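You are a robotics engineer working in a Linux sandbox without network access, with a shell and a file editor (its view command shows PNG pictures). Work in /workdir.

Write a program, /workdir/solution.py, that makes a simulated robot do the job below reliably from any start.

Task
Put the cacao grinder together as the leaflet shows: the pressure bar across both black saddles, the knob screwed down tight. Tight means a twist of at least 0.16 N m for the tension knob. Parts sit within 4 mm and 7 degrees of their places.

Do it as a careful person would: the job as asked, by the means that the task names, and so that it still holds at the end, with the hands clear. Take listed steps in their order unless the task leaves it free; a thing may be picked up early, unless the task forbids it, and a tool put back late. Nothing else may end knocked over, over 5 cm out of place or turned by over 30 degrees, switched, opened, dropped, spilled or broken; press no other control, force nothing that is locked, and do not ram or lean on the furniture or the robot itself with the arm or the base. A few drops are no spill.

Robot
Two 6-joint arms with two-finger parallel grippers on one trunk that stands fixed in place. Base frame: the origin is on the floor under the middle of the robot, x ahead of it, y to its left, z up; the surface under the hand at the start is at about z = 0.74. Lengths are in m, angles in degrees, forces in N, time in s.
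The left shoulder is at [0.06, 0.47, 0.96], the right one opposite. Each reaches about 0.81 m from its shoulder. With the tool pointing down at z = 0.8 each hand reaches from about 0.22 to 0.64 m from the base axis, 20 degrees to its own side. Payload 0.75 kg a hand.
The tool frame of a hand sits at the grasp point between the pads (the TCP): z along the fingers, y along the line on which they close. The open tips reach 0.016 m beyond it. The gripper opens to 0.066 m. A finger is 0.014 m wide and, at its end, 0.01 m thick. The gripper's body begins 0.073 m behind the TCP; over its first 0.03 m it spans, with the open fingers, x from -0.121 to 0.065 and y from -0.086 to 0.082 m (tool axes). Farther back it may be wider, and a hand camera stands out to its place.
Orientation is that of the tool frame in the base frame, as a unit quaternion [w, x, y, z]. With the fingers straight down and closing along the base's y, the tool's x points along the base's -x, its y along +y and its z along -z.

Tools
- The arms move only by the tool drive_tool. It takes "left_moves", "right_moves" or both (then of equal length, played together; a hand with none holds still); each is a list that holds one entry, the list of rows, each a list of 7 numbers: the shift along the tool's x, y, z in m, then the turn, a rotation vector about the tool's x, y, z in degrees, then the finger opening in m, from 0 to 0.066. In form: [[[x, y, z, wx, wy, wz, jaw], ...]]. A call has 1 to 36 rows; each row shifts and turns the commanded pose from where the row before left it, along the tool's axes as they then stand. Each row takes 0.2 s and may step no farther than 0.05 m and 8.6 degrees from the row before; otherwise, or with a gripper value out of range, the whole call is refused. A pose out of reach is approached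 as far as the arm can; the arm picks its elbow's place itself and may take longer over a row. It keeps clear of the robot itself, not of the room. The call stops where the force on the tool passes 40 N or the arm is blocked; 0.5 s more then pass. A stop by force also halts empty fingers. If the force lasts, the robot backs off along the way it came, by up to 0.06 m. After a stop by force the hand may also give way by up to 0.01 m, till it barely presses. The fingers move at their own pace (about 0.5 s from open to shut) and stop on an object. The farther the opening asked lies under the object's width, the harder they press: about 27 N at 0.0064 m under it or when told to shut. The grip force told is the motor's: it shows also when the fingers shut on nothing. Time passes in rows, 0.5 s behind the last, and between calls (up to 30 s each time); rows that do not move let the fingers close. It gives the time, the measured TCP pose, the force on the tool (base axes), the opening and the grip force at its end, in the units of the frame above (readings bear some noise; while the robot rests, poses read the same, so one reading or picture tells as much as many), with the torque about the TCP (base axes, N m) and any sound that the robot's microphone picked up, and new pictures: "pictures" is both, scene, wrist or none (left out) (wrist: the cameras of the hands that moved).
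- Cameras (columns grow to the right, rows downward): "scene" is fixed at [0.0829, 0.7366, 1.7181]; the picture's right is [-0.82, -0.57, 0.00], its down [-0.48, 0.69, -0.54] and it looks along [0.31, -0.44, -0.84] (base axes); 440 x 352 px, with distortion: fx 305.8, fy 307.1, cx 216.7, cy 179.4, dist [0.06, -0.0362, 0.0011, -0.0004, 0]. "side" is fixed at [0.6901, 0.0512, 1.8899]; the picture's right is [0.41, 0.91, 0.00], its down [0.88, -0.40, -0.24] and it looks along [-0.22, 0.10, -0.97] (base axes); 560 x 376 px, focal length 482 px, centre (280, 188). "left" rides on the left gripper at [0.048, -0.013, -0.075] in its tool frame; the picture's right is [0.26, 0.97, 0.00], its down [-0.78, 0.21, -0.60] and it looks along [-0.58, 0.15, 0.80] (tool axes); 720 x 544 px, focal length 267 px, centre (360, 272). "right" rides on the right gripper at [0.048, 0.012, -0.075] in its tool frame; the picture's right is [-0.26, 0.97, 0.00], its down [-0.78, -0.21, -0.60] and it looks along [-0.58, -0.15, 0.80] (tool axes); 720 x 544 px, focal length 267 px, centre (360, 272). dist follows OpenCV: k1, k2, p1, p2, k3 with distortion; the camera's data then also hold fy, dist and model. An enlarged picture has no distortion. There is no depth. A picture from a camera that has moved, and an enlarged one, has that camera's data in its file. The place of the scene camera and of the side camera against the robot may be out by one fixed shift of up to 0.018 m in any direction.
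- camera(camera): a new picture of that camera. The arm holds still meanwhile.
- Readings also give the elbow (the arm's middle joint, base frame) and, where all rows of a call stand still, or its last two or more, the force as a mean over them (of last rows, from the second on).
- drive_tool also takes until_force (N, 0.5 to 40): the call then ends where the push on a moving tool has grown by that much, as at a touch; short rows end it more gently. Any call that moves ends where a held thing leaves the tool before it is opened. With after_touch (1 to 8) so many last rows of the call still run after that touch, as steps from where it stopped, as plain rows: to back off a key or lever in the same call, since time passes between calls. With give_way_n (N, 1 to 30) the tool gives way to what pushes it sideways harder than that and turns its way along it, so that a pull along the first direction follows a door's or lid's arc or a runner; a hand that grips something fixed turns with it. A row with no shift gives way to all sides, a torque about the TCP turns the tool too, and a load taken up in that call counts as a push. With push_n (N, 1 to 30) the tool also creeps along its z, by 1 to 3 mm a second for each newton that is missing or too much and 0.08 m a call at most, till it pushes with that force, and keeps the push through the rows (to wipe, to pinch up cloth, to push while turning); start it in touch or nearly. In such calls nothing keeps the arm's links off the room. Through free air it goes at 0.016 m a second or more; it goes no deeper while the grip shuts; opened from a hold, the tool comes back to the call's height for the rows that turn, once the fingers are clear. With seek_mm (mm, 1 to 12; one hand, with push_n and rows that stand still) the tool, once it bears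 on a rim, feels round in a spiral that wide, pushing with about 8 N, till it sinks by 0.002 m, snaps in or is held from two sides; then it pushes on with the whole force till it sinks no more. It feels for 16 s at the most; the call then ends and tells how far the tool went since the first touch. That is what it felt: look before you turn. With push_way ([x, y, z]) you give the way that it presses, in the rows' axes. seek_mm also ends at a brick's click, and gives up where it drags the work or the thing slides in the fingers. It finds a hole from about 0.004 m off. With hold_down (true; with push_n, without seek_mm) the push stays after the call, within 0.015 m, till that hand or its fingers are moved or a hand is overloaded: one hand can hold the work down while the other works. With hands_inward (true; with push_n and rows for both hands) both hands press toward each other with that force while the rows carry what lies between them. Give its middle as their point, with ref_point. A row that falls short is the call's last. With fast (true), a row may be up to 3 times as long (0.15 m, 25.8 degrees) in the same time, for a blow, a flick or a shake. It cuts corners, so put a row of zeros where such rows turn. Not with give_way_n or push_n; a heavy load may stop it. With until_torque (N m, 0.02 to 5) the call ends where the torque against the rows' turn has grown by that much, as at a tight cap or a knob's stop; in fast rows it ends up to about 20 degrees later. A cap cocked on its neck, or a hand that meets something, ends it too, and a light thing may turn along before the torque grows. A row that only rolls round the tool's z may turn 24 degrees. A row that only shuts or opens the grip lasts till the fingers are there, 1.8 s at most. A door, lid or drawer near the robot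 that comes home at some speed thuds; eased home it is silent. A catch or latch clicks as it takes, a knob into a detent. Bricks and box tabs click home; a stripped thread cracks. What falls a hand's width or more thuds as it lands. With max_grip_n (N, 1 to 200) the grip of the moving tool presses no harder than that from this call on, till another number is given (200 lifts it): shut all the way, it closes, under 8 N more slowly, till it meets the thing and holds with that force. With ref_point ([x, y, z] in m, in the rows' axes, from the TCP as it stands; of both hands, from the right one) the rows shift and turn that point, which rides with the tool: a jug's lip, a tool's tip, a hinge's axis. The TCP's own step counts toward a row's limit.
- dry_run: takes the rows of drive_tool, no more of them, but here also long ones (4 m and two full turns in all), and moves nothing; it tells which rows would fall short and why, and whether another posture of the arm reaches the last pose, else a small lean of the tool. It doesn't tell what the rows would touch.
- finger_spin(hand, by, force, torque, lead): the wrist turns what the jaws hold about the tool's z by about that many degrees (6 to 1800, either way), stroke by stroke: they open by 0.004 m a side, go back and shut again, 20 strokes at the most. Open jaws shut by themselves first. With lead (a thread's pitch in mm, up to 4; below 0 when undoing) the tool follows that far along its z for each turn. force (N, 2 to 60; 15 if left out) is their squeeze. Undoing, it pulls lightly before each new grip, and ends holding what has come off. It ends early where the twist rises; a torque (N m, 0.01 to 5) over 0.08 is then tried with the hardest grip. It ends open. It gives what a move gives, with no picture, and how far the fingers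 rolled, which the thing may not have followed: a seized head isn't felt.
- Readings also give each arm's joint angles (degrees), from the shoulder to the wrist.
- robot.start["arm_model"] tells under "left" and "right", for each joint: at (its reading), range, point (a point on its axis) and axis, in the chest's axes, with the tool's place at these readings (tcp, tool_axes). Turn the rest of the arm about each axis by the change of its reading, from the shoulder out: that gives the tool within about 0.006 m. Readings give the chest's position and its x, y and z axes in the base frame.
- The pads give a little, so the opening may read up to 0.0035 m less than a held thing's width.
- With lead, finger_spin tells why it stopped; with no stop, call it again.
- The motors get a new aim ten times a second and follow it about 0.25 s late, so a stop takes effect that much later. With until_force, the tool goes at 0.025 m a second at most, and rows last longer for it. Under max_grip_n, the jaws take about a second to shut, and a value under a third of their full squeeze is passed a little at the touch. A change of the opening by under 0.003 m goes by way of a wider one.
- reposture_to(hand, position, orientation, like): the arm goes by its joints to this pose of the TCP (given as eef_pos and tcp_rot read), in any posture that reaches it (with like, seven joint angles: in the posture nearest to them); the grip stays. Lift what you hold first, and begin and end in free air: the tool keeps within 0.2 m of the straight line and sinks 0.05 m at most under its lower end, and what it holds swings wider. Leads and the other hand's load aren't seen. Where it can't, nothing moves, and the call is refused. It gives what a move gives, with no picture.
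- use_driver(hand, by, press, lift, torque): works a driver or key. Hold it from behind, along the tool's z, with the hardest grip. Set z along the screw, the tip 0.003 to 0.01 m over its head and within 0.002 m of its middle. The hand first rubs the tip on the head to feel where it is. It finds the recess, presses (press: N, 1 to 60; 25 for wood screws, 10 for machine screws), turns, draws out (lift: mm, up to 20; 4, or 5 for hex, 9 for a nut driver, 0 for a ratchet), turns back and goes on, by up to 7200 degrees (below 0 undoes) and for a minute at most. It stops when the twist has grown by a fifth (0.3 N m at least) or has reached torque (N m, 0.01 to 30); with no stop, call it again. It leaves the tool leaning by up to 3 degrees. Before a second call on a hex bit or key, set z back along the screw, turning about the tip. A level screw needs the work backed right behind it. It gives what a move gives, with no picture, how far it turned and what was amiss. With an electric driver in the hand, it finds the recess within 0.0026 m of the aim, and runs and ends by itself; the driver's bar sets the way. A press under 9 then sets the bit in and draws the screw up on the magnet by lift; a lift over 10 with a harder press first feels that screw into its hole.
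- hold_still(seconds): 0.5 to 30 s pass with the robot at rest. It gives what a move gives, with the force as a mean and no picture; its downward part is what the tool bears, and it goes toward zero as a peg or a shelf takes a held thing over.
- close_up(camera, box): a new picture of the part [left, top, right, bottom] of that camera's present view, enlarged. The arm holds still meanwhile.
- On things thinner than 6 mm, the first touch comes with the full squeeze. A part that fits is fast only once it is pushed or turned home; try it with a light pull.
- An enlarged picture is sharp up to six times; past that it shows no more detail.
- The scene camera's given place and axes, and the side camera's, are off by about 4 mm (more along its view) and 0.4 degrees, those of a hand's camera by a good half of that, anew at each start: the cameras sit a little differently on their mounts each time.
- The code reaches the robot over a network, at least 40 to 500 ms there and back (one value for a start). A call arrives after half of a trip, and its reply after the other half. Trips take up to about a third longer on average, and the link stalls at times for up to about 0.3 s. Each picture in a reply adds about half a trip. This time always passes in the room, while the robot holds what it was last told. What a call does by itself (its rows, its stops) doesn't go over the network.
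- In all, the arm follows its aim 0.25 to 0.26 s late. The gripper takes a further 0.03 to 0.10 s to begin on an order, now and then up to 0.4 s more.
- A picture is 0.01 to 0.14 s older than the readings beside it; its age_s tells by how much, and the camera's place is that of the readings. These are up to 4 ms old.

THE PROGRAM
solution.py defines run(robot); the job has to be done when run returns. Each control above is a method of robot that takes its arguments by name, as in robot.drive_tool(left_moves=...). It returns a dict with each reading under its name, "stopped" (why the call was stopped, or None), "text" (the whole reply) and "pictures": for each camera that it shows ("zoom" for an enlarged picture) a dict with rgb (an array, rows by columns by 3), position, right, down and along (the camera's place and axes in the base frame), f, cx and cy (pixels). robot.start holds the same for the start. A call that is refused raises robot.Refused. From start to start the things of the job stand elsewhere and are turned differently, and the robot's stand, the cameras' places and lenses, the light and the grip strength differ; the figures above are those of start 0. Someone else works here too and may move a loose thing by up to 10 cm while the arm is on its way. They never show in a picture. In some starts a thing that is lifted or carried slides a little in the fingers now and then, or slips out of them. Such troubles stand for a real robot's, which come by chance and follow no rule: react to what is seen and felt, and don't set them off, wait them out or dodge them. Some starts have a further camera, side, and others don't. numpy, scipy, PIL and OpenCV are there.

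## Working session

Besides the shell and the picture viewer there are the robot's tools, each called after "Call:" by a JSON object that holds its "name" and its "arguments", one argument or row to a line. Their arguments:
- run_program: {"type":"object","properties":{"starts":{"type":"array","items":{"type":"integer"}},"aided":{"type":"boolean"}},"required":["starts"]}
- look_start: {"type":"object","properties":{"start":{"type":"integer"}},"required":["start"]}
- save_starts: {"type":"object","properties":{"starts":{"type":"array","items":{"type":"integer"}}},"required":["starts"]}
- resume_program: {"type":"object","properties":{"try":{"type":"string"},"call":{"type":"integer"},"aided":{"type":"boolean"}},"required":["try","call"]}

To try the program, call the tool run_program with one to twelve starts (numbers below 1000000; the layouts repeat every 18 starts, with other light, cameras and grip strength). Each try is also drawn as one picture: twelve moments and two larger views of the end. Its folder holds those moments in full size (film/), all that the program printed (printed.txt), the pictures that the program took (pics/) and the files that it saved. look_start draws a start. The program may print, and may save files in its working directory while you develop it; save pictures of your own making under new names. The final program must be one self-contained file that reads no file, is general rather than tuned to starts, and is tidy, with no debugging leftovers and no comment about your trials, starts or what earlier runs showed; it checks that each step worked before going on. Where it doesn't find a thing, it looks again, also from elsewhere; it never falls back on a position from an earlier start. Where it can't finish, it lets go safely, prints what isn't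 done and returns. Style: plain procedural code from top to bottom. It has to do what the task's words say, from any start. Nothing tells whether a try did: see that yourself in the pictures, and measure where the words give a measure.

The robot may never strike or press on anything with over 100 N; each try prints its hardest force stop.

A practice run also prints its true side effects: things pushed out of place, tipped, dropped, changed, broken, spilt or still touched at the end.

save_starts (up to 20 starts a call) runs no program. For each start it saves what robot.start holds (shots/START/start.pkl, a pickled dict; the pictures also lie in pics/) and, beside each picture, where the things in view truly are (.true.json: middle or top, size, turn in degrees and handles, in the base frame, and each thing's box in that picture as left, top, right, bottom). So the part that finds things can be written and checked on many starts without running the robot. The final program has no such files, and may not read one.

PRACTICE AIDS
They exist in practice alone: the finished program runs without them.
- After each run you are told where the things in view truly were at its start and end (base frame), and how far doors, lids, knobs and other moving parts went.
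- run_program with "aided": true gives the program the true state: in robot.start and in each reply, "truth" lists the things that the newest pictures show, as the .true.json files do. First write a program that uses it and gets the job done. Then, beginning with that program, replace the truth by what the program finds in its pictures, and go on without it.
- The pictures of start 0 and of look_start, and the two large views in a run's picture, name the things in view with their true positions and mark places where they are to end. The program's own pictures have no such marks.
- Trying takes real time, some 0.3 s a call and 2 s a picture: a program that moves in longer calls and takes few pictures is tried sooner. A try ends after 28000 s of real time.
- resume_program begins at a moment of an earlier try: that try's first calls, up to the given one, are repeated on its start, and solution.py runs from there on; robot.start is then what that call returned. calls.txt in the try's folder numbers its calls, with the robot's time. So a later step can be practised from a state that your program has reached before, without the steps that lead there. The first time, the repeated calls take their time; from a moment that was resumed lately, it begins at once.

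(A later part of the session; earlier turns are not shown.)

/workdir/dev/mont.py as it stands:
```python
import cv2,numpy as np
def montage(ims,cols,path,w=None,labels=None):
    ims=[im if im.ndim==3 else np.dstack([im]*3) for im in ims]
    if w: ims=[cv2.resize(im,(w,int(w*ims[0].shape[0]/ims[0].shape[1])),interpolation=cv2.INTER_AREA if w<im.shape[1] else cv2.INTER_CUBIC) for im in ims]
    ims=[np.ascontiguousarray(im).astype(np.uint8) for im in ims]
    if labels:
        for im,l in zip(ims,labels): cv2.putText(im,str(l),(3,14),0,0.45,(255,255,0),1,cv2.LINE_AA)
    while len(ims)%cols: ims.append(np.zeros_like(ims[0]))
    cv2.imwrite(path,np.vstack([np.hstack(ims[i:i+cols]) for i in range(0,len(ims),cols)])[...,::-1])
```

View /tmp/a.png

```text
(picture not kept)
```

```bash
cd /workdir; cat src/p6_find.py
```

```text
# ---------------------------------------------------------------- finding the things

CELL = 3 * MM
GRID = np.stack(np.meshgrid(np.arange(0.2, 0.85, CELL), np.arange(-0.5, 0.95, CELL), indexing="ij"), -1)
TONES = np.float32([[1 / 3, -0.5, 1], [1 / 3, 1, 0], [1 / 3, -0.5, -1]])
# The ways in which each kind of thing can lie: its tilt (a rotation vector), and after how many degrees about
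# the vertical it looks the same again.
RESTS = {
    "ring": [((0, 0, 0), 1), ((40, 0, 0), 360), ((90, 0, 0), 180)],
    "seat": [((0, 0, 0), 1), ((40, 0, 0), 360), ((90, 0, 0), 180)],
    "spring": [((0, 0, 0), 1), ((90, 0, 0), 180)],
    "knob": [((0, 0, 0), 72), ((180, 0, 0), 72), ((0, -60, 0), 360), ((0, -90, 0), 360)],
    "runner": [((0, 90, 0), 180), ((25, 0, 0), 360)],
    "saddle": [((0, 0, 0), 180), ((180, 0, 0), 180), ((90, 0, 0), 360), ((0, 18, 0), 360), ((0, 90, 0), 360)],
    "scraper": [((85, 0, 0), 360), ((0, 0, 0), 180), ((180, 0, 0), 180), ((0, 88, 0), 360), ((97, 0, 0), 360)],
    "bar": [((0, 0, 0), 180), ((90, 0, 0), 180)],
    "cradle": [((0, 0, 0), 180)], "drum": [((0, 0, 0), 1)], "base": [((0, 0, 0), 90)],
    "holder": [((0, 0, 0), 180)], "rest": [((0, 0, 0), 180)],
}


def any_tilts(name):
    """Tilts spread over all directions, like those of RESTS, for a part that may lean on something."""
    period = {"ring": 1, "seat": 1, "knob": 72}.get(name, 180)
    return [(rotvec(turn(y=tilt) @ turn(z=roll)), 360) for tilt in (22, 45, 68, 90, 112, 135, 158)
            for roll in np.arange(0, period, 26 / np.sin(np.radians(tilt)))]


def make_thing(name, pose):
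    return {"name": name, "shape": SHAPES[name], "pose": pose}


def named(things, *names):
    return [thing for thing in things if thing["name"] in names]


def all_but(things, *left_out):
    """The things that stand on the board or the table, apart from these."""
    return [thing for thing in things if not any(thing is other for other in left_out) and thing["name"] != "board"]


def forget_pictures(views):
    """Frees the working copies of the pictures when they pile up."""
    if sum(bool(view["blurred"]) for view in views) > 8:
        for view in views:
            view["blurred"].clear()


def surface_at(board, points):
    local = carry(inv(board["pose"]), points)
    return np.where((np.abs(local[..., :2]) < board["shape"]["corners"].max(0)[:2]).all(-1), BOARD_TOP, TABLE)


def resting(shape, R, spot, surface):
    """The pose in which the shape, turned by R, lies on the surface with its middle over the spot."""
    centre = R @ shape["middle"]
    return frame(R, (spot[0] - centre[0], spot[1] - centre[1], surface - (shape["corners"] @ R[2]).min()))


def upright(T, height):
    return frame(swing(T[:3, 2], UP) @ T[:3, :3], (*T[:2, 3], height))


def shows(view, points, things):
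    """Which points lie in the picture with nothing known in front of them."""
    flat, eye = points.reshape(-1, 3), view["pose"][:3, 3]
    good = in_picture(view, project(view, flat)) & ((flat - eye) @ view["pose"][:3, 2] > 0.02)
    for shape, T in in_the_way(view["blockers"] + placed(things), eye, flat[good]):
        good[good] = first_hit(shape, T, eye, flat[good] - eye) > 1
    return good.reshape(points.shape[:-1])


def tones(view, pixels):
    """Brightness, greenness and warmth at these pixels; the table has (0, 0, 0) and the board a greenness of 1."""
    return (sample(blurred(view, 0.8), pixels) @ TONES - view["arm"]["grey"]) / view["arm"]["vivid"]


def from_above(view, height, things=()):
    """The picture's tones laid out at this height, and where they are valid."""
    points = np.dstack([GRID, np.broadcast_to(height, GRID.shape[:2])])
    sight = view["pose"][:3, 3] - points
    valid = (unit(sight)[..., 2] > 0.5) & (norm(sight, axis=-1) < 0.6)
    valid[valid] = shows(view, points[valid], things)
    return tones(view, project(view, points)), cv2.erode(np.uint8(valid), np.ones((3, 3))) > 0


def soften(image, sigma):
    return cv2.GaussianBlur(np.float32(image), (0, 0), sigma / CELL)


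def mean_from_above(views, height, things=()):
    """The views' average tones from above, and how many views went into it."""
    total, count = 0, 0
    for view in views:
        image, valid = from_above(view, height, things)
        total, count = total + image * valid[..., None], count + valid
    return total / np.maximum(count, 1)[..., None], count


def balance_colours(arm, views):
    """Keeps how the two big surfaces, the grey table and the green board, look to this arm's camera."""
    arm["grey"], arm["vivid"] = 0, 1
    seen = np.vstack([image[valid & (GRID[..., 0] > 0.3)] for image, valid in (from_above(view, TABLE) for view in views)])
    green = seen[:, 1] > np.mean(np.percentile(seen[:, 1], [25, 92]))
    arm["grey"] = np.median(seen[~green], axis=0)
    arm["vivid"] = np.r_[1, [np.median(seen[green, 1]) - arm["grey"][1]] * 2]


def rough_spots(views):
    """Where the base, the drum and the cradle about are, told by their colours."""
    image, count = mean_from_above(views, BOARD_TOP + 0.05)
    light, green, warm = np.moveaxis(image, -1, 0)
    near = soften(green > 0.5, 0.08) > 0.15
    ways = np.radians(np.arange(0, 360, 15))
    around = [np.roll(soften(light, 0.006), (round(0.088 / CELL * np.cos(a)), round(0.088 / CELL * np.sin(a))), (0, 1))
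              for a in ways]
    spots = {}
    for name, score in (("cradle", soften(-warm, 0.03)), ("base", np.percentile(around, 25, axis=0) - soften(light, 0.025)),
                        ("drum", soften(np.minimum(-light, 0.5) - 0.5 * np.abs(green), 0.04))):
        free = near & (GRID[..., 0] > 0.36) & (count > 0)
        for spot in spots.values():
            free &= norm(GRID - spot, axis=-1) > 0.15
        spots[name] = GRID[free][score[free].argmax()]
    return spots


def find_board(views, things):
    image = mean_from_above(views, BOARD_TOP, things)[0]
    green = cv2.morphologyEx(np.uint8(image[..., 1] > 0.5), cv2.MORPH_OPEN, np.ones((4, 4)))
    for thing in things:
        green |= norm(GRID - thing["pose"][:2, 3], axis=-1) < 0.04
    _, labels, stats, _ = cv2.connectedComponentsWithStats(cv2.morphologyEx(green, cv2.MORPH_CLOSE, np.ones((15, 15))))
    (x, y), sides, angle = cv2.minAreaRect(np.float32(GRID[labels == 1 + stats[1:, 4].argmax()]))
    board = make_thing("board", frame(rot(z=angle + 90 * (sides[0] < sides[1])), (x, y, BOARD_TOP)))
    motion = fit(views, placed([board]), spread((20, 20, 0.01), (0.001, 0.001, 3)), 0.012, placed(things))[0]
    board["pose"] = motion @ board["pose"]
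    return board


def map_big_things(arms, wide, sharp):
    """Finds the base, the drum, the cradle and the board, and calibrates the arms on them."""
    things = []
    for name, spot in rough_spots(wide).items():
        poses = [frame(rot(z=yaw), (*spot, BOARD_TOP)) for yaw in np.arange(0, RESTS[name][0][1], 10)]
        views = clear_views(wide, np.r_[spot, BOARD_TOP + 0.05], 0.07, [], 4)
        things.append(make_thing(name, max(poses, key=lambda T: sum(
            score for view in views for score, _ in slide_search(view, [(SHAPES[name], T)], 0.07)))))
    for reach, views in ((0.07, wide), (0.03, wide), (0.008, wide), (0.006, sharp), (0.003, sharp)):
        if len(things) == 3 and views is sharp:
            things.append(find_board(wide, things))
        sightings = []
        for view in views:
            sightings += filter(None, (sighting(view, thing, things, reach) for thing in things))
            view["blurred"].clear()
        calibrate(arms, things, sightings)
        for view in wide + sharp:
            place_view(view)
    for thing in things:
        thing["pose"] = upright(thing["pose"], BOARD_TOP)
    return things, sightings


def stand_out(views, board, things):
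    """How clearly each place on the table differs from the bare surface in all the views that show it."""
    height = surface_at(board, np.dstack([GRID, GRID[..., 0]]))
    total, count = 0.3 * np.log(0.1), 0.3
    for view in views:
        image, valid = from_above(view, height + 2 * MM, things + [board])
        for surface in (height == TABLE, height == BOARD_TOP):
            usual = np.median(image[surface & valid], axis=0) if (surface & valid).sum() > 300 else None
            valid &= ~surface | (usual is not None)
            image[surface] -= 0 if usual is None else usual
        bare = valid * np.exp(-norm(image / [0.6, 0.4, 0.6], axis=-1) ** 2)
        image -= soften(image * bare[..., None], 0.025) / (soften(bare, 0.025)[..., None] + 0.02)
        fine = image[..., 0] - soften(image[..., 0], 0.004)
        odd = np.hypot(norm(image / [1.2, 1.2, 2.5], axis=-1), np.sqrt(soften(fine ** 2 * valid, 0.003)) / 0.3)
        total, count = total + valid * np.log(np.minimum(odd, 1) + 0.05), count + valid
    return np.exp(total / count), height


def clear_views(views, point, radius, things, count):
    """The sharpest views, from different places, in which the surroundings of the point are not hidden."""
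    around = point + radius * np.array([(0, 0, 0), (1, 0, 0), (-1, 0, 0), (0, 1, 0), (0, -1, 0), (0, 0, 0.7)])
    worth = []
    for view in views:
        sight = view["pose"][:3, 3] - point
        sharpness = min(view["f"] / norm(sight), 5000) ** 0.5
        worth.append(shows(view, around, things).mean() ** 2 * sharpness * np.clip(unit(sight)[2] + 0.2, 0, 1))
    chosen = []
    for i in np.argsort(worth)[::-1]:
        if worth[i] > 0.3 * max(worth) and all(gap(views[i]["pose"], other["pose"])[0] > 0.02 for other in chosen):
            chosen.append(views[i])
    return chosen[:count]


def look_of(thing, views, others):
    """The middle tones of what the views show where the thing should be, and how much its brightness changes in 1.2 mm."""
    found = [np.zeros((1, 4))]
    for view in views:
        outline, eye = project(view, carry(thing["pose"], thing["shape"]["corners"])), view["pose"][:3, 3]
        pixels = np.stack(np.meshgrid(*np.linspace(outline.min(0), outline.max(0), 24).T), -1).reshape(-1, 2)
        rays = pixel_rays(view, pixels)
        depth = first_hit(thing["shape"], thing["pose"], eye, rays)
        on = np.flatnonzero(depth < 9)
        on = on[shows(view, eye + rays[on] * depth[on, None], others)]
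        steps = np.array([(0, 0), (1, 0), (0, 1), (-1, 0), (0, -1)]) * 1.2 * MM * view["f"] / norm(middle(thing) - eye)
        seen = tones(view, pixels + steps[:, None])[:, on]
        found.append(np.column_stack([seen[0], np.abs(seen[1:] - seen[0])[..., 0].mean(0)]))
    return np.median(np.vstack(found), axis=0)


def stone_blackened(view, point):
    """The view with the speckled stone near the point painted black, which leaves only its outline."""
    zoom = min(1, 1.6 * norm(point - view["pose"][:3, 3]) / (view["f"] * MM))
    light = cv2.resize(blurred(view, 0.8).mean(2), None, fx=zoom, fy=zoom, interpolation=cv2.INTER_AREA)
    per_mm = zoom * view["f"] * MM / norm(point - view["pose"][:3, 3])
    gx, gy = cv2.Sobel(light, -1, 1, 0) * per_mm / 8, cv2.Sobel(light, -1, 0, 1) * per_mm / 8
    xx, xy, yy = (cv2.GaussianBlur(product, (0, 0), 1.3 * per_mm) for product in (gx * gx, gx * gy, gy * gy))
    speckled = np.uint8((xx + yy) / 2 - np.hypot((xx - yy) / 2, xy) > 0.04 ** 2)
    for way, size in ((cv2.MORPH_CLOSE, 3), (cv2.MORPH_OPEN, 8), (cv2.MORPH_ERODE, 2)):
        speckled = cv2.morphologyEx(speckled, way, cv2.getStructuringElement(cv2.MORPH_ELLIPSE, (int(size * per_mm) | 1,) * 2))
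    speckled = cv2.resize(255 * speckled, view["rgb"].shape[1::-1]) > 127
    return {**view, "rgb": view["rgb"] * ~speckled[..., None], "blurred": {}}


def lying_prior():
    """What is known of a pose from its lying on the table, where it may lean on something."""
    return spread((10, 10, 4), (6, 6, 20))


def laid_flat(shape, T, board):
    """The pose close to T in which the shape lies flat on the board or the table; None if there is none."""
    faces = ConvexHull(shape["corners"]).equations[:, :3] @ T[:3, :3].T
    R, centre = swing(faces[faces[:, 2].argmin()], -UP) @ T[:3, :3], carry(T, shape["middle"])
    flat = resting(shape, R, centre, surface_at(board, centre))
    return flat if abs(carry(flat, shape["middle"])[2] - centre[2]) < 6 * MM and gap(flat, T)[1] < 15 else None


def fit_lying(shape, T, views, board, blockers, reach):
    """The share of edges found and the pose in which a loose thing is seen; it lies flat unless it clearly doesn't."""
    motion, share = best_fit(views, [(shape, T)], lying_prior(), reach, blockers)
    results = [(share, share, motion @ T)]
    for flat in (laid_flat(shape, motion @ T, board), laid_flat(shape, T, board)):
        if flat is not None:
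            motion, share = best_fit(views, [(shape, flat)], spread((8, 8, 1), (0.5, 0.5, 15)), reach, blockers)
            results.append((share + 0.07, share, motion @ flat))
    return max(results, key=lambda result: result[0])[1:]


def put_at(thing, T, board):
    """Sets the thing's pose, exactly on its surface unless one side of it clearly lies higher than the other."""
    flat = laid_flat(thing["shape"], T, board)
    leans = flat is None or np.ptp(thing["shape"]["corners"] @ (flat - T)[2, :3]) > 8 * MM
    thing["pose"] = T if leans else flat


def best_guess(shape, guesses, witnesses, views, blockers):
    """Of poses that were scored in one view, the one that further views bear out best: its share and its fitted pose."""
    guesses = [(score + sum(found[0] for view in witnesses for found in slide_search(view, [(shape, T)], 4 * MM, blockers)), T)
               for score, T in sorted(guesses, key=lambda guess: -guess[0])[:16]]
    results = [(0.0, None)]
    for _, T in sorted(guesses, key=lambda guess: -guess[0])[:4]:
        motion, share, _ = fit(views, [(shape, T)], lying_prior(), 6 * MM, blockers, most=150)
        results.append((share, motion @ T))
    return max(results, key=lambda result: result[0])


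def identify(name, spot, reach, views, board, others, leaning=False):
    """The pose in which a thing of this kind near the spot best fits the views, and its share of edges found."""
    shape, blockers, guesses = SHAPES[name], placed(others), []
    views = clear_views(views, spot + UP * 0.01, 0.6 * shape["reach"], others, 3)
    if not views:
        return 0.0, None
    eye, plain = views[0]["pose"][:3, 3], [stone_blackened(view, spot) if name == "runner" else view for view in views]
    for tilt, period in any_tilts(name) if leaning else RESTS[name]:
        for yaw in np.arange(0, period, 15 if shape["reach"] < 0.05 else 10):
            R = rot(z=yaw) @ rot(*tilt)
            T = resting(shape, R, spot, spot[2])
            for score, slide in slide_search(plain[0], [(shape, T)], reach, blockers, 2):
                sight = carry(slide @ T, shape["middle"]) - eye
                for surface in (BOARD_TOP, TABLE):
                    height = carry(T, shape["middle"])[2] + surface - spot[2]
                    at = eye + sight * (height - eye[2]) / sight[2]
                    if surface in surface_at(board, at + 0.012 * np.array([(1, 1, 0), (-1, -1, 0), (1, -1, 0), (-1, 1, 0)])):
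                        guesses.append((score, resting(shape, R, at, surface)))
    share, T = best_guess(shape, guesses, plain[1:], views, blockers)
    return fit_lying(shape, T, views, board, blockers, 3 * MM) if share > 0.2 else (share, T)


# Lowest and highest brightness, greenness and warmth of each kind of loose thing, and how many there are.
LOOKS = {
    "scraper": ((-1.2, -3, 3.5), (0.5, -0.9, 10), 2), "seat": ((-1.2, 1.1, 3.5), (0.6, 3.5, 11), 2),
    "bar": ((-0.1, -0.6, -1.4), (1.5, 0.5, 0.9), 1), "ring": ((0.1, -0.5, -1.2), (1.5, 0.6, 1), 1),
    "knob": ((-2, -0.5, -1.2), (-0.25, 0.4, 0.5), 1), "saddle": ((-2, -0.5, -1.2), (-0.2, 0.4, 0.5), 2),
    "runner": ((-1, -0.4, -0.7), (0.15, 0.35, 0.7), 2), "spring": ((-0.9, -0.3, -0.7), (0.3, 0.6, 0.7), 1),
}
WOOD = (-0.5, -0.4, 1.6), (0.6, 0.9, 5)
GRAINY = {"runner": 0.25, "spring": 0.15}  # stone and coils look grainy, and show fewer of their edges by this share


def find_fixtures(wide, views, things):
    """Adds the holder and the rest as obstacles. They are the two big patches of wood."""
    board, found = named(things, "board")[0], []
    image = mean_from_above(wide, BOARD_TOP + 0.015, all_but(things))[0]
    wooden = cv2.morphologyEx(np.uint8(((WOOD[0] < image) & (image < WOOD[1])).all(-1)), cv2.MORPH_OPEN, np.ones((5, 5)))
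    _, labels, stats, _ = cv2.connectedComponentsWithStats(wooden)
    for label, name in itertools.product(1 + np.argsort(-stats[1:, 4])[:3], ("holder", "rest")):
        spot = np.r_[GRID[labels == label].mean(0), BOARD_TOP]
        if surface_at(board, spot) == BOARD_TOP:
            found.append((*identify(name, spot, 0.02, views, board, all_but(things)), name))
    for share, T, name in sorted(found, key=lambda option: -option[0]):
        if share > 0.3 and not named(things, name) and not covered(T[:3, 3], all_but(things)):
            things.append(make_thing(name, upright(T, BOARD_TOP)))


def find_leaflet(odd, board):
    """The leaflet as an obstacle: the biggest patch behind the board, leaning away from the robot."""
    far = board["pose"][0, 3] + board["shape"]["corners"][:, 1].max()
    patch = np.uint8((odd > 0.15) & (GRID[..., 0] > far + 0.02))
    patch = cv2.morphologyEx(cv2.morphologyEx(patch, cv2.MORPH_CLOSE, np.ones((3, 3))), cv2.MORPH_OPEN, np.ones((13, 13)))
    count, labels, stats, _ = cv2.connectedComponentsWithStats(patch)
    if count < 2:
        return []
    outline = cv2.convexHull(np.float32(GRID[labels == 1 + stats[1:, 4].argmax()]))[:, 0]
    corners = [(x + lean, y, TABLE + height) for x, y in outline for lean, height in ((0, 0), (0.075, 0.27))]
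    return [{"name": "leaflet", "shape": model(hull(np.array(corners) / MM)), "pose": np.eye(4)}]


def promising_spots(odd, height, board, things):
    """The middles of the patches that stand out, clearest first, apart from what is known."""
    odd = soften(cv2.morphologyEx(np.float32(odd), cv2.MORPH_OPEN, np.ones((3, 3))), 0.006)
    front = board["pose"][0, 3] - board["shape"]["corners"][:, 1].max()
    peaks = (odd >= cv2.dilate(odd, np.ones((7, 7)))) & (odd > 0.16) & (GRID[..., 0] > front - 0.015)
    spots = np.column_stack([GRID[peaks], height[peaks]])[np.argsort(-odd[peaks])]
    return [spot for spot in spots if not covered(spot, things)]


def covered(spot, things, margin=4 * MM):
    return any(cv2.pointPolygonTest(cv2.convexHull(np.float32(carry(T, shape["corners"])[:, :2])),
                                    spot[:2].tolist(), True) > -margin for shape, T in placed(things))


def kinds_by_colour(spot, views, things):
    """The kinds whose colour shows around the spot."""
    patch = spot + 3 * MM * np.array([[(x, y, 1) for x in range(-3, 4) for y in range(-3, 4)]])
    seen = [tones(view, project(view, patch))[0] for view in clear_views(views, spot + UP * 0.005, 0.01, things, 3)]
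    seen = np.vstack(seen) if seen else np.full((1, 3), np.inf)
    return [name for name, (low, high, _) in LOOKS.items()
            if ((seen + 0.15 > low) & (seen - 0.15 < high)).all(1).mean() > 0.08]


def has_its_colour(thing, views, others, margin=0.0):
    look, (low, high, _) = look_of(thing, views, others), LOOKS[thing["name"]]
    grainy = look[3] > 0.06 - margin
    return (look[:3] + margin > low).all() and (look[:3] - margin < high).all() and (grainy or thing["name"] not in GRAINY)


def try_kind(name, spot, views, board, things, least=0.38, leaning=False):
    """The thing of this kind that lies at the spot, if one fits there in shape and colour; else None."""
    share, T = identify(name, spot, 0.006 + SHAPES[name]["reach"], views, board, things, leaning)
    thing = {**make_thing(name, T), "share": share}
    if share < min(enough(thing), least):
        return None
    put_at(thing, T, board)
    views = clear_views(views, middle(thing), 0.6 * thing["shape"]["reach"], things, 3)
    return thing if has_its_colour(thing, views, things) and covered(spot, [thing], 0.012) else None


def missing(things):
    return [name for name, (_, _, count) in LOOKS.items() if len(named(things, name)) < count]


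def find_parts(wide, views, things):
    """Adds the missing parts that the views show to the list: sure finds at once, then the best of the rest."""
    board = named(things, "board")[0]

    def accept(thing):
        if thing["name"] in missing(things) and not any(overlap(thing, other) for other in all_but(things)):
            things.append(thing)

    for kinds in (set(LOOKS) - {"spring"}, set(LOOKS)):
        odd, height = stand_out(wide, board, all_but(things))
        if not named(things, "leaflet"):
            things += find_leaflet(odd, board)
        doubtful = []
        for spot in promising_spots(odd, height, board, all_but(things))[:40]:
            others, wanted = all_but(things), kinds & set(missing(things))
            if wanted and not covered(spot, others):
                names = [name for name in kinds_by_colour(spot, views, others) if name in wanted]
                found = sorted(filter(None, (try_kind(name, spot, views, board, others) for name in names)), key=doubt)
                if found and doubt(found[0]) < 0.4:
                    accept(found[0])
                doubtful += found
                forget_pictures(views)
        for thing in sorted(doubtful, key=doubt):
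            accept(thing)


def doubt(thing):
    """The share of a thing's edges that were not found, allowing for the kinds that show fewer."""
    return 1 - thing["share"] - GRAINY.get(thing["name"], 0)


def enough(thing):
    """The share of its edges that must be found for a thing to count as seen."""
    return {"runner": 0.25, "spring": 0.3, "bar": 0.34}.get(thing["name"], 0.42)


def overlap(thing, other):
    """Whether the two take up the same room, by a good part of the smaller one."""
    small, big = sorted((thing, other), key=lambda one: one["shape"]["reach"])
    points = carry(inv(big["pose"]) @ small["pose"], (small["shape"]["corners"] + small["shape"]["middle"]) / 2)
    planes = ConvexHull(big["shape"]["corners"]).equations
    return ((points @ planes[:, :3].T + planes[:, 3]).max(1) < 0).mean() > 0.3


def face_front(base, views, things):
    """Turns the base's frame so that the side with the red button is its front."""
    patch = MM * np.array([(x, -101, z) for x in range(30, 62, 3) for z in range(20, 60, 3)])
    redness = []
    for T in (base["pose"] @ turn(z=yaw) for yaw in (0, 90, 180, 270)):
        points = carry(T, patch)
        seen = [tones(view, project(view, points)[None])[0, shows(view, points, things)] for view in views]
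        redness.append((sum(((found[:, 2] > 2.5) & (found[:, 1] < -0.6)).sum() for found in seen), T))
    base["pose"] = max(redness, key=lambda pair: pair[0])[1]
```

```bash
cd /workdir; cat dev/common.py | head -60; sed -n 90,135p runs/051_start106/log.txt | cut -c1-200; ls runs/051_start106/cases | head -60 | tr '\n' ' '
```

```text
import sys,glob,pickle,json,time,os
os.environ.setdefault('OPENBLAS_NUM_THREADS','1')
sys.path.insert(0,'/workdir/dev')
from mont import montage
def _load(g,upto='q'):
    for f in sorted(glob.glob('/workdir/src/p*.py')):
        if os.path.basename(f)<upto: exec(compile(open(f).read(),f,'exec'),g)
_load(globals())
np.set_printoptions(precision=3,suppress=True,linewidth=200)
def draw(view,scene,blockers=(),im=None,col=(255,0,255),most=1500,r=1):
    im=view['rgb'].copy() if im is None else im
    P,t,o,ol=seen_edges(view,scene,list(blockers)+view.get('blockers',[]),most)
    for u,k in zip(project(view,P),ol): cv2.circle(im,(int(u[0]*16),int(u[1]*16)),int(r*12),col if k else (0,255,255),-1,cv2.LINE_AA,4)
    return im
def survey(s):
    f=sorted(glob.glob(f'/workdir/runs/*_start{s}/survey.pkl'))[0]
    V,E,T=pickle.load(open(f,'rb'))
    arms={h:{'hand':h,'side':1 if h=='left' else -1,'errors':USUAL_ERRORS.copy(),'eye':E[h],'load':0.0} for h in E}
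    views=[]
    for i,(h,q,o,p) in enumerate(V):
        sv=lambda p:solve(arms[h]['side'],make_view(p)['pose']@inv(E[h]))
        arms[h]['q']=q+sv(p)-sv(V[i-i%3][3]); arms[h]['opening']=o; views.append(hand_view(arms[h],p))
    for a in arms.values():
        own=[v for v in views[::3] if v['arm'] is a]; find_fingers(a,own)
        for v in views: place_view(v)
        balance_colours(a,own)
    return arms,views
sys.path.insert(0,'/workdir')
def truth(s):
    T={}
    for f in glob.glob(f'/workdir/shots/{s%18}/pics/*.true.json'):
        for t in json.load(open(f))['things']: T[(t['name'],tuple(t['centre']))]=t
    return sorted(T.values(),key=lambda t:t['name'])
def big_truth(s):
    T={t['name'].split()[-1]:t for t in truth(s)}
    return [{'name':n,'shape':SHAPES[n],'pose':frame(rot(z=T[n]['yaw']),(*T[n]['centre'][:2],0.754))} for n in('base','drum','cradle')]

def calibrated(s):
    arms,views=survey(s); E,P=pickle.load(open(f'/workdir/dev/cal/{s}.pkl','rb')); things=big_truth(s)+[make_thing('board',None)]
    for h in arms: arms[h]['errors']=E[h]
    for t,T in zip(things,P): t['pose']=T
    for v in views: place_view(v)
    return arms,views,things

def small_truth(s,things):
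    T0=big_truth(s); A=np.array([t['pose'][:2,3] for t in T0]); B=np.array([t['pose'][:2,3] for t in things[:3]])
    a,b=A-A.mean(0),B-B.mean(0); th=np.degrees(np.arctan2((a[:,0]*b[:,1]-a[:,1]*b[:,0]).sum(),(a*b).sum())); R=rot(z=th)
    M=frame(R,np.r_[B.mean(0),0]-R@np.r_[A.mean(0),0])
    return [(t['name'].split()[-1],carry(M,t['centre']),t) for t in truth(s) if t['name'].split()[-1] in('ring','seat','spring','knob','runner','saddle','scraper','bar','holder','rest')]

def layout(s):
    E,P=pickle.load(open(f'/workdir/dev/cal/{s}.pkl','rb'))
    arms=[{'hand':h,'side':1 if h=='left' else -1,'errors':E[h],'load':0.0} for h in('left','right')]
    things=[{'name':n,'pose':T,'shape':sh or SHAPES[n]} for n,T,sh in pickle.load(open(f'/workdir/dev/cal/things{s}.pkl','rb'))]
    TR=small_truth(s,things); b=named(things,'board')[0]
    things=[x for x in things if x['name'] not in('spring','runner') or min(norm(middle(x)-c) for n,c,t in TR if n==x['name'])<0.012]
    for n,c,t in TR:
        if min([norm(middle(x)-c) for x in named(things,n)],default=9)>0.015:
            R=rot(z=t['yaw'])@(rot(y=90) if n=='runner' else np.eye(3)); things.append(make_thing(n,frame(R,c-R@SHAPES[n]['middle'])))
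    for x in things:
[261 458]   travel right True [ 0.5 -0.7 12.6] [ 0.5 -0.7 -0.2] q [36. 59. 30. 19. 51. 87.]
[265 462]   look_at [721. 107. 754.] 120 2
[265 462] FOUND [] missing ['scraper']
[267 470]   travel right True [ 3.1 -0.2 -2.4] [0.  0.4 0. ] q [ -0. -21. 104.  -0.  97.  -0.]
[269 476]   order moved [-1.4  0.9 -4.8]
[269 476]   travel left True [ 0.3  0.5 -4.3] [0.2 0.2 0. ] q [ 31.  54.  41.  -3.  57. 116.]
[273 479]   crept [-0.6 -0.1 -1.2]
[275 481]   look_at [722.  94. 750.] 57 2
[277 485]   travel left True [-1.  -0.6  2. ] [ 0.1 -0.1 -0.1] q [ 18.  50.  59.  41.  46. 108.]
[283 490]   crept [-0.5  0.5 -2.3]
[285 492]   crept [ 0.   0.1 -0.6]
[285 492]   look_at [722.  94. 750.] 57 2
[285 492]   refit scraper [ 0.9 -0.3 -0.7] [ 0.1 -0.5 -0.1] 0.57
[285 492]   refit scraper [-0.1  0.6 -0.1] [-0.9  0.9 -0.5] 0.59
[285 492]   refit scraper [ 0.5 -0.2 -1.8] [ 1.5 -3.   0.2] 0.53
[285 492]   refit scraper [-0.6  1.  -1.4] [ 3.4 -0.6  0.4] 0.59
[285 492] INSPECT [722.  94. 740.] ['scraper'] -> []
[285 492] TROUBLE scraper missed  [731, 108, 745, 85, 162.0]
[285 492] CHECKPOINT 285 {'step': 0}
[285 492] PLAN drum left 4.1 final tilt 45 45 w 32 from [600. 526. 790.] to [526. 267. 869.] cpu 183
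[288 522]   travel left True [-1.  -2.8 -2.2] [-0.4  0.  -0.2] q [  5.  27. 105. -74.  27. -89.]
[290 524]   crept [-0.1 -0.  -0.7]
[290 524]   lying drum [-0.   0.2  0. ] [ 0.  -0.  -2.4] vs flat [0. 0. 0.] [ 0.  0. -0.] 0.61
[291 526]    vert z 818.3 [-1.7 -2.4 -0.4] F [-7.2, -0.2, 5.3] w 40.5 lag [-0.2 -0.1 -0.4 -1.4 -0.4  1.3]
[293 529]   settle [-1.7 -2.4 -0.4] -> [0.3 1.1 0.8] [ 0.1 -0.2 -0.1] 2
[294 531]    vert z 803.8 [ 0.4 -1.   1. ] F [-3.7, -0.9, 3.9] w 40.5 lag [-0.  -0.1 -0.4  0.5  0.1 -0.5]
[300 538]   settle [ 0.4 -1.   2.5] -> [ 0.6 -0.7  0.5] [ 0.7 -0.6 -0.1] 6
[302 542]   jaw 0  [(31.9, 6.9), (31.8, 31.5)]
[302 542]  pick None
[306 553]   refit drum [0.  0.1 0.4] [ 0.2  0.1 -0. ] 0.67
[306 553]   hold change (tool axes) [ 0.4 -0.  -0.2] [0.1 0.1 0.1] True
[306 553]  over None
[307 555]    vert z 1021.0 [ 1.1 -0.3 -8. ] F [16.0, -15.6, -7.1] w 31.9 lag [-0.  -3.5 -1.1 -1.3  0.5 -0.1]
[308 557]    vert z 1016.0 [ 0.  -0.5 -5.4] F [1.7, -1.8, -14.1] w 31.9 lag [-0.  -3.6 -1.1 -1.5  0.4 -0.1]
[309 558]   settle [-0.3 -0.1 -5.5] -> [-0.3 -0.4  0.5] [0.3 0.1 0.6] 1
[310 561]    vert z 1007.5 [-0.6 -0.5 -1.3] F [6.0, -5.6, -5.7] w 31.9 lag [-0.  -1.6 -1.  -1.5  0.3 -0.1]
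[311 562]    vert z 997.2 [-0.2 -0.5  4.4] F [0.5, -1.2, -5.9] w 31.9 lag [-0.  -1.5 -0.3 -1.3 -0.1  0.3]
[312 563]    vert z 992.6 [-0.4 -0.4  3.5] F [1.9, -0.8, -6.2] w 31.9 lag [-0.  -1.3 -0.2 -1.3 -0.3  0.1]
[313 564]    vert z 987.2 [-0.9 -1.1  1.6] F [1.2, -3.0, -5.0] w 31.9 lag [-0.1 -1.4  0.  -1.5 -0.5  0.3]
[314 566]    vert z 979.8 [-0.7 -0.5 -2.1] F [-2.1, 2.1, -7.2] w 31.9 lag [-0.  -1.3 -0.6 -1.5  0.   0.3]
[315 567]    vert z 968.7 [-0.  -0.6 -0.9] F [3.6, -3.0, -6.5] w 31.9 lag [-0.  -1.5 -0.2 -1.6 -0.2  0.2]
[316 569]    vert z 958.8 [ 0.7 -0.8  3.1] F [-0.2, 0.2, -3.8] w 31.9 lag [ 0.  -1.3  0.1 -1.5 -0.3  0.3]
[317 570]    vert z 952.9 [-0.5  0.2 -0. ] F [-0.4, -1.1, -4.8] w 31.9 lag [-0.  -1.2 -0.4 -1.5 -0.   0.4]
[318 572]    vert z 943.8 [-0.4 -0.   0.5] F [-1.9, -0.9, -3.4] w 31.9 lag [ 0.  -1.6  0.3 -1.6 -0.8  0.8]
[319 574]    vert z 935.3 [-0.4  0.5  0.6] F [-1.3, 0.5, -4.4] w 31.9 lag [ 0.  -1.4 -0.1 -1.5 -0.5  0.6]
[320 575]    vert z 927.0 [-0.3  0.2  0.3] F [-2.4, -0.7, -3.9] w 31.8 lag [ 0.  -1.6  0.2 -1.5 -0.8  1. ]
1094_survey.pkl 1100_look.pkl 1108_look.pkl 1253_survey.pkl 1259_look.pkl 1267_look.pkl 147_survey.pkl 153_look.pkl 159_look.pkl 165_look.pkl 171_look.pkl 175_lying_runner.pkl 194_hold_runner.pkl 202_lying_runner.pkl 208_carrier.pkl 222_look.pkl 228_look.pkl 232_lying_scraper.pkl 251_lying_scraper.pkl 257_look.pkl 265_look.pkl 275_look.pkl 285_look.pkl 290_lying_drum.pkl 306_hold_drum.pkl 330_seated_drum.pkl 335_lying_ring.pkl 350_hold_ring.pkl 352_carrier.pkl 371_seated_ring.pkl 375_lying_cradle.pkl 390_hold_cradle.pkl 392_carrier.pkl 413_seated_cradle.pkl 418_lying_runner.pkl 429_hold_runner.pkl 431_carrier.pkl 450_seated_runner.pkl 454_lying_runner.pkl 466_hold_runner.pkl 468_carrier.pkl 485_seated_runner.pkl 491_lying_saddle.pkl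 504_hold_saddle.pkl 516_lying_saddle.pkl 522_lying_saddle.pkl 531_hold_saddle.pkl 533_carrier.pkl 547_seated_saddle.pkl 553_lying_saddle.pkl 568_lying_saddle.pkl 574_look.pkl 580_look.pkl 588_look.pkl 596_look.pkl 604_lying_saddle.pkl 620_hold_saddle.pkl 628_lying_saddle.pkl 634_look.pkl 642_look.pkl 
```

```bash
cd /workdir; cat src/p3_fit.py
```

```text
# ---------------------------------------------------------------- fitting shapes to pictures
# A view holds a picture and its camera's pose. A scene is a list of (shape, pose).

def make_view(picture):
    pose = frame(np.stack([picture["right"], picture["down"], picture["along"]], 1), picture["position"])
    pose[:3, :3] = Rotation.from_matrix(pose[:3, :3]).as_matrix()
    return {"rgb": picture["rgb"], "pose": pose, "f": picture["f"], "blurred": {},
            "centre": np.array([picture["cx"], picture["cy"]]) - 0.5}


def project(view, points):
    local = carry(inv(view["pose"]), points)
    return local[..., :2] / np.maximum(local[..., 2:], 1e-3) * view["f"] + view["centre"]


def pixel_rays(view, pixels):
    flat = (np.asarray(pixels, float) - view["centre"]) / view["f"]
    return np.concatenate([flat, np.ones(flat.shape[:-1] + (1,))], -1) @ view["pose"][:3, :3].T


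def in_picture(view, pixels, margin=3):
    height, width = view["rgb"].shape[:2]
    return ((pixels >= margin) & (pixels < [width - margin, height - margin])).all(-1)


def blurred(view, sigma):
    """The logarithm of the picture, so that an edge counts the same in light and shade."""
    if sigma not in view["blurred"]:
        view["blurred"][sigma] = cv2.GaussianBlur(np.log(view["rgb"].astype(np.float32) + 14), (0, 0), sigma)
    return view["blurred"][sigma]


def sample(image, pixels):
    pixels = pixels.astype(np.float32)
    return cv2.remap(image, pixels[..., 0], pixels[..., 1], cv2.INTER_LINEAR, borderMode=cv2.BORDER_REPLICATE)


def in_the_way(scene, eye, points):
    """The placed shapes that come near enough to the lines of sight to hide some of the points."""
    if not len(scene) or not len(points):
        return []
    target = (points.min(0) + points.max(0)) / 2 - eye
    middles = np.array([T[:3, :3] @ shape["middle"] + T[:3, 3] for shape, T in scene]) - eye
    along = np.clip(middles @ target / (target @ target), 0, 1)
    room = norm(middles - along[:, None] * target, axis=1) - norm(np.ptp(points, axis=0)) / 2
    return [(shape, T) for (shape, T), free in zip(scene, room) if free < shape["reach"]]


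def seen_edges(view, scene, blockers, most):
    """The scene's edge samples that the view shows: points, tangents, outward ways, and which are outlines."""
    eye, rows = view["pose"][:3, 3], []
    for shape, T in scene:
        edges = shape["edges"]
        sight = unit(carry(inv(T), eye) - edges[:, :3])
        front1, front2 = (sight * edges[:, 6:9]).sum(1) > 0, (sight * edges[:, 9:12]).sum(1) > 0
        keep = (front1 != front2) | (front1 & front2 & (edges[:, 13] == 0))
        keep &= in_picture(view, project(view, carry(T, edges[:, :3])), 5)
        edges, sight, outline = edges[keep], sight[keep], (front1 != front2)[keep]
        n1, n2, bevel = edges[:, 6:9], edges[:, 9:12], edges[:, 12:13]
        across = np.cross(edges[:, 3:6], sight)
        weight = norm(across, axis=1) * edges[:, 14]
        across = unit(across) * np.sign((across * (n1 + n2)).sum(1))[:, None]
        outward = np.where(outline[:, None], across, unit(n1 + n2))
        points = edges[:, :3] + bevel * (outward - (n1 + n2) / (1 + (n1 * n2).sum(1))[:, None])
        rows.append(np.column_stack([carry(T, points), edges[:, 3:6] @ T[:3, :3].T, outward @ T[:3, :3].T, outline,
                                     weight / norm(carry(T, points) - eye, axis=1),
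                                     carry(T, edges[:, :3] + 0.3 * MM * unit(n1 + n2))]))
    rows = np.vstack(rows)
    for limit, things in ((3 * most, list(scene) + list(blockers)), (most, ())):
        if len(rows) > limit:
            total = np.cumsum(rows[:, 10])
            rows = rows[np.unique(np.searchsorted(total, (np.arange(limit) + 0.5) / limit * total[-1]))]
            rows[:, 10] = 1
        for shape, T in in_the_way(things, eye, rows[:, 11:]):
            rows = rows[first_hit(shape, T, eye, rows[:, 11:] - eye) > 1]
    return rows[:, :3], rows[:, 3:6], rows[:, 6:9], rows[:, 9] > 0


def image_normals(view, points, tangents):
    pixels = project(view, points)
    along = unit(project(view, points + 1e-4 * tangents) - pixels)
    return pixels, np.stack([-along[:, 1], along[:, 0]], 1)


def find_edges(view, pixels, normals, reach):
    """The three clearest edges within reach pixels of each point along its normal: offsets and strengths.

    An edge counts only if one of its sides is smooth, which rules out the speckles of stone."""
    stride = 1 if reach < 12 else 2 if reach < 30 else 4
    image = blurred(view, 0.8 * stride)
    steps = np.arange(-int(reach / stride) - 9, int(reach / stride) + 10) * stride
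    line = pixels[:, None] + steps[:, None] * normals[:, None]
    along = np.stack([normals[:, 1], -normals[:, 0]], 1)[:, None] * (1.5 + stride)
    strips = np.stack([sample(image, line + k * along) for k in (-1, 0, 1)])
    slopes = strips[:, :, 2:] - strips[:, :, :-2]
    mean = slopes.mean(0)
    strength = np.sqrt((mean ** 2).mean(2)) - 0.7 * np.sqrt(((slopes - mean) ** 2).mean((0, 3)))
    unrest = cv2.blur(np.sqrt((slopes ** 2).mean((0, 3))), (5, 1))
    left, mid, right = strength[:, 7:-9], strength[:, 8:-8], strength[:, 9:-7]
    peak = np.maximum(mid - 0.9 * np.minimum(unrest[:, 2:-14], unrest[:, 14:-2]), 0)
    peak *= (mid >= left) & (mid > right) & in_picture(view, line[:, 9:-9], 1)
    offsets = steps[9:-9] + stride * np.clip(0.5 * (left - right) / np.minimum(left - 2 * mid + right, -1e-9), -1, 1)
    best = np.argsort(-peak, 1)[:, :3]
    peak = np.take_along_axis(peak, best, 1)
    return np.take_along_axis(offsets, best, 1), peak ** 2 / (peak ** 2 + 0.055 ** 2)


def nudge(step, pivot):
    """The motion for a small step (shift, then rotation vector in radians) about the pivot."""
    R = rot(*np.degrees(step[3:]))
    return frame(R, pivot + step[:3] - R @ pivot)


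def spread(shifts, turns, axes=np.eye(3)):
    """The information matrix of a pose that is known to so many mm and degrees along the given axes."""
    info = np.zeros((6, 6))
    info[:3, :3] = axes @ np.diag(np.broadcast_to(np.array(shifts) * MM, 3) ** -2.0) @ axes.T
    info[3:, 3:] = axes @ np.diag(np.broadcast_to(np.radians(turns), 3) ** -2.0) @ axes.T
    return info


def edge_slopes(view, points, normals, pivot):
    """How each point moves along its image normal with a small step of the scene about the pivot."""
    R, eye = view["pose"][:3, :3], view["pose"][:3, 3]
    local = (points - eye) @ R
    pull = np.column_stack([normals, -(normals * local[:, :2]).sum(1) / local[:, 2]]) * (view["f"] / local[:, 2:]) @ R.T
    return np.hstack([pull, np.cross(points - pivot, pull)])


def fit(views, scene, prior, reach, blockers=(), start=None, pivot=None, most=400):
    """Moves the scene as one body until its edges lie on the pictures' edges.

    reach is how far off (m) an edge may be at first. Gives the motion, the share of edges found and the
    information matrix of the result about the pivot."""
    motion = np.eye(4) if start is None else start
    pivot = carry(scene[0][1], scene[0][0]["middle"]) if pivot is None else pivot
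    pixel = min(norm(pivot - view["pose"][:3, 3]) / view["f"] for view in views)
    reach, share, info = max(reach / pixel, 4.0), 0.0, prior
    while True:
        found = []
        for view in views:
            moved = [(shape, motion @ T) for shape, T in scene]
            points, tangents, _, _ = seen_edges(view, moved, list(blockers) + view.get("blockers", []), most)
            if len(points) >= 8:
                pixels, normals = image_normals(view, points, tangents)
                offsets, strengths = find_edges(view, pixels, normals, reach)
                targets = (pixels * normals).sum(1)[:, None] + offsets
                found.append((view, carry(inv(motion), points), normals, targets, strengths))
        if not found:
            return motion, 0.0, prior
        for width in np.maximum(reach * np.array([0.5, 0.4, 0.3, 0.22, 0.16]), 0.9):
            centre = carry(motion, pivot)
            info = prior.copy()
            pull = -prior @ np.r_[centre - pivot, np.radians(rotvec(motion))]
            support = []
            for view, points, normals, targets, strengths in found:
                points = carry(motion, points)
                miss = targets - (project(view, points) * normals).sum(1)[:, None]
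                weights = strengths * np.exp(-0.5 * (miss / width) ** 2)
                weights *= 0.12 / width ** 2 / (weights.sum(1, keepdims=True) + 0.3)
                slopes = edge_slopes(view, points, normals, centre)
                info += slopes.T @ (slopes * weights.sum(1, keepdims=True))
                pull += slopes.T @ (weights * miss).sum(1)
                support.append((strengths * np.exp(-0.5 * (miss / max(1.3, 0.25 * MM / pixel)) ** 2)).max(1))
            motion = nudge(np.linalg.solve(info, pull), centre) @ motion
            share = np.concatenate(support).mean()
        if reach <= 4:
            return motion, share, info
        reach = max(reach * 0.42, 4.0)


def edge_maps(view, scale):
    """For eight directions, how clearly the shrunken picture has an edge across that direction."""
    if ("maps", scale) not in view["blurred"]:
        small = cv2.resize(blurred(view, 0.8), None, fx=1 / scale, fy=1 / scale, interpolation=cv2.INTER_AREA)
        gx, gy = cv2.Sobel(small, -1, 1, 0) / 4, cv2.Sobel(small, -1, 0, 1) / 4
        xx, xy, yy = (cv2.GaussianBlur(product.mean(2), (0, 0), 0.8) for product in (gx * gx, gx * gy, gy * gy))
        total, angles = xx + yy, np.arange(8) * np.pi / 4
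        maps = [((xx - yy) * np.cos(a) + 2 * xy * np.sin(a)) / (total + 0.08 ** 2) for a in angles]
        maps = np.maximum(np.array(maps, np.float32), 0) ** 2
        view["blurred"]["maps", scale] = np.pad(maps, ((0, 0), (60, 62), (60, 62)), constant_values=0.1)
    return view["blurred"]["maps", scale]


def slide_search(view, scene, reach, blockers=(), count=1):
    """Slides the scene's edges over the picture by up to reach (m). Gives the best (score, motion) pairs."""
    points, tangents, _, _ = seen_edges(view, scene, list(blockers) + view.get("blockers", []), 250)
    if len(points) < 8:
        return []
    pixels, normals = image_normals(view, points, tangents)
    centre = points.mean(0)
    depth = carry(inv(view["pose"]), centre)[2]
    scale = int(np.clip(np.ptp(pixels, axis=0).max() / 70, 1, 6))
    span = int(min(reach / depth * view["f"] / scale + 1, 60))
    maps = edge_maps(view, scale)[:, 60 - span:, 60 - span:]
    spots = np.round((pixels + 0.5) / scale - 0.5).astype(int).clip(0, np.array(maps.shape[:0:-1]) - 2 * span - 1)
    ways = np.round(np.arctan2(normals[:, 1], normals[:, 0]) / (np.pi / 8)).astype(int) % 8
    score = np.zeros((2 * span + 1, 2 * span + 1), np.float32)
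    for way, (x, y) in zip(ways.tolist(), spots.tolist()):
        score += maps[way, y:y + 2 * span + 1, x:x + 2 * span + 1]
    score /= len(spots)
    ys, xs = np.nonzero(score >= cv2.dilate(score, np.ones((5, 5))))
    results = []
    for i in np.argsort(-score[ys, xs])[:count]:
        slide = np.array([xs[i] - span, ys[i] - span, 0]) * scale * depth / view["f"]
        results.append((score[ys[i], xs[i]], frame(p=view["pose"][:3, :3] @ slide)))
    return results


def best_fit(views, scene, prior, reach, blockers):
    """The better of two fits, from where the scene is and from where it slides best: the motion and the share."""
    starts = [np.eye(4)] + [slide for _, slide in slide_search(views[0], scene, 2 * reach, blockers)]
    return max((fit(views, scene, prior, reach, blockers, start)[:2] for start in starts), key=lambda found: found[1])
```

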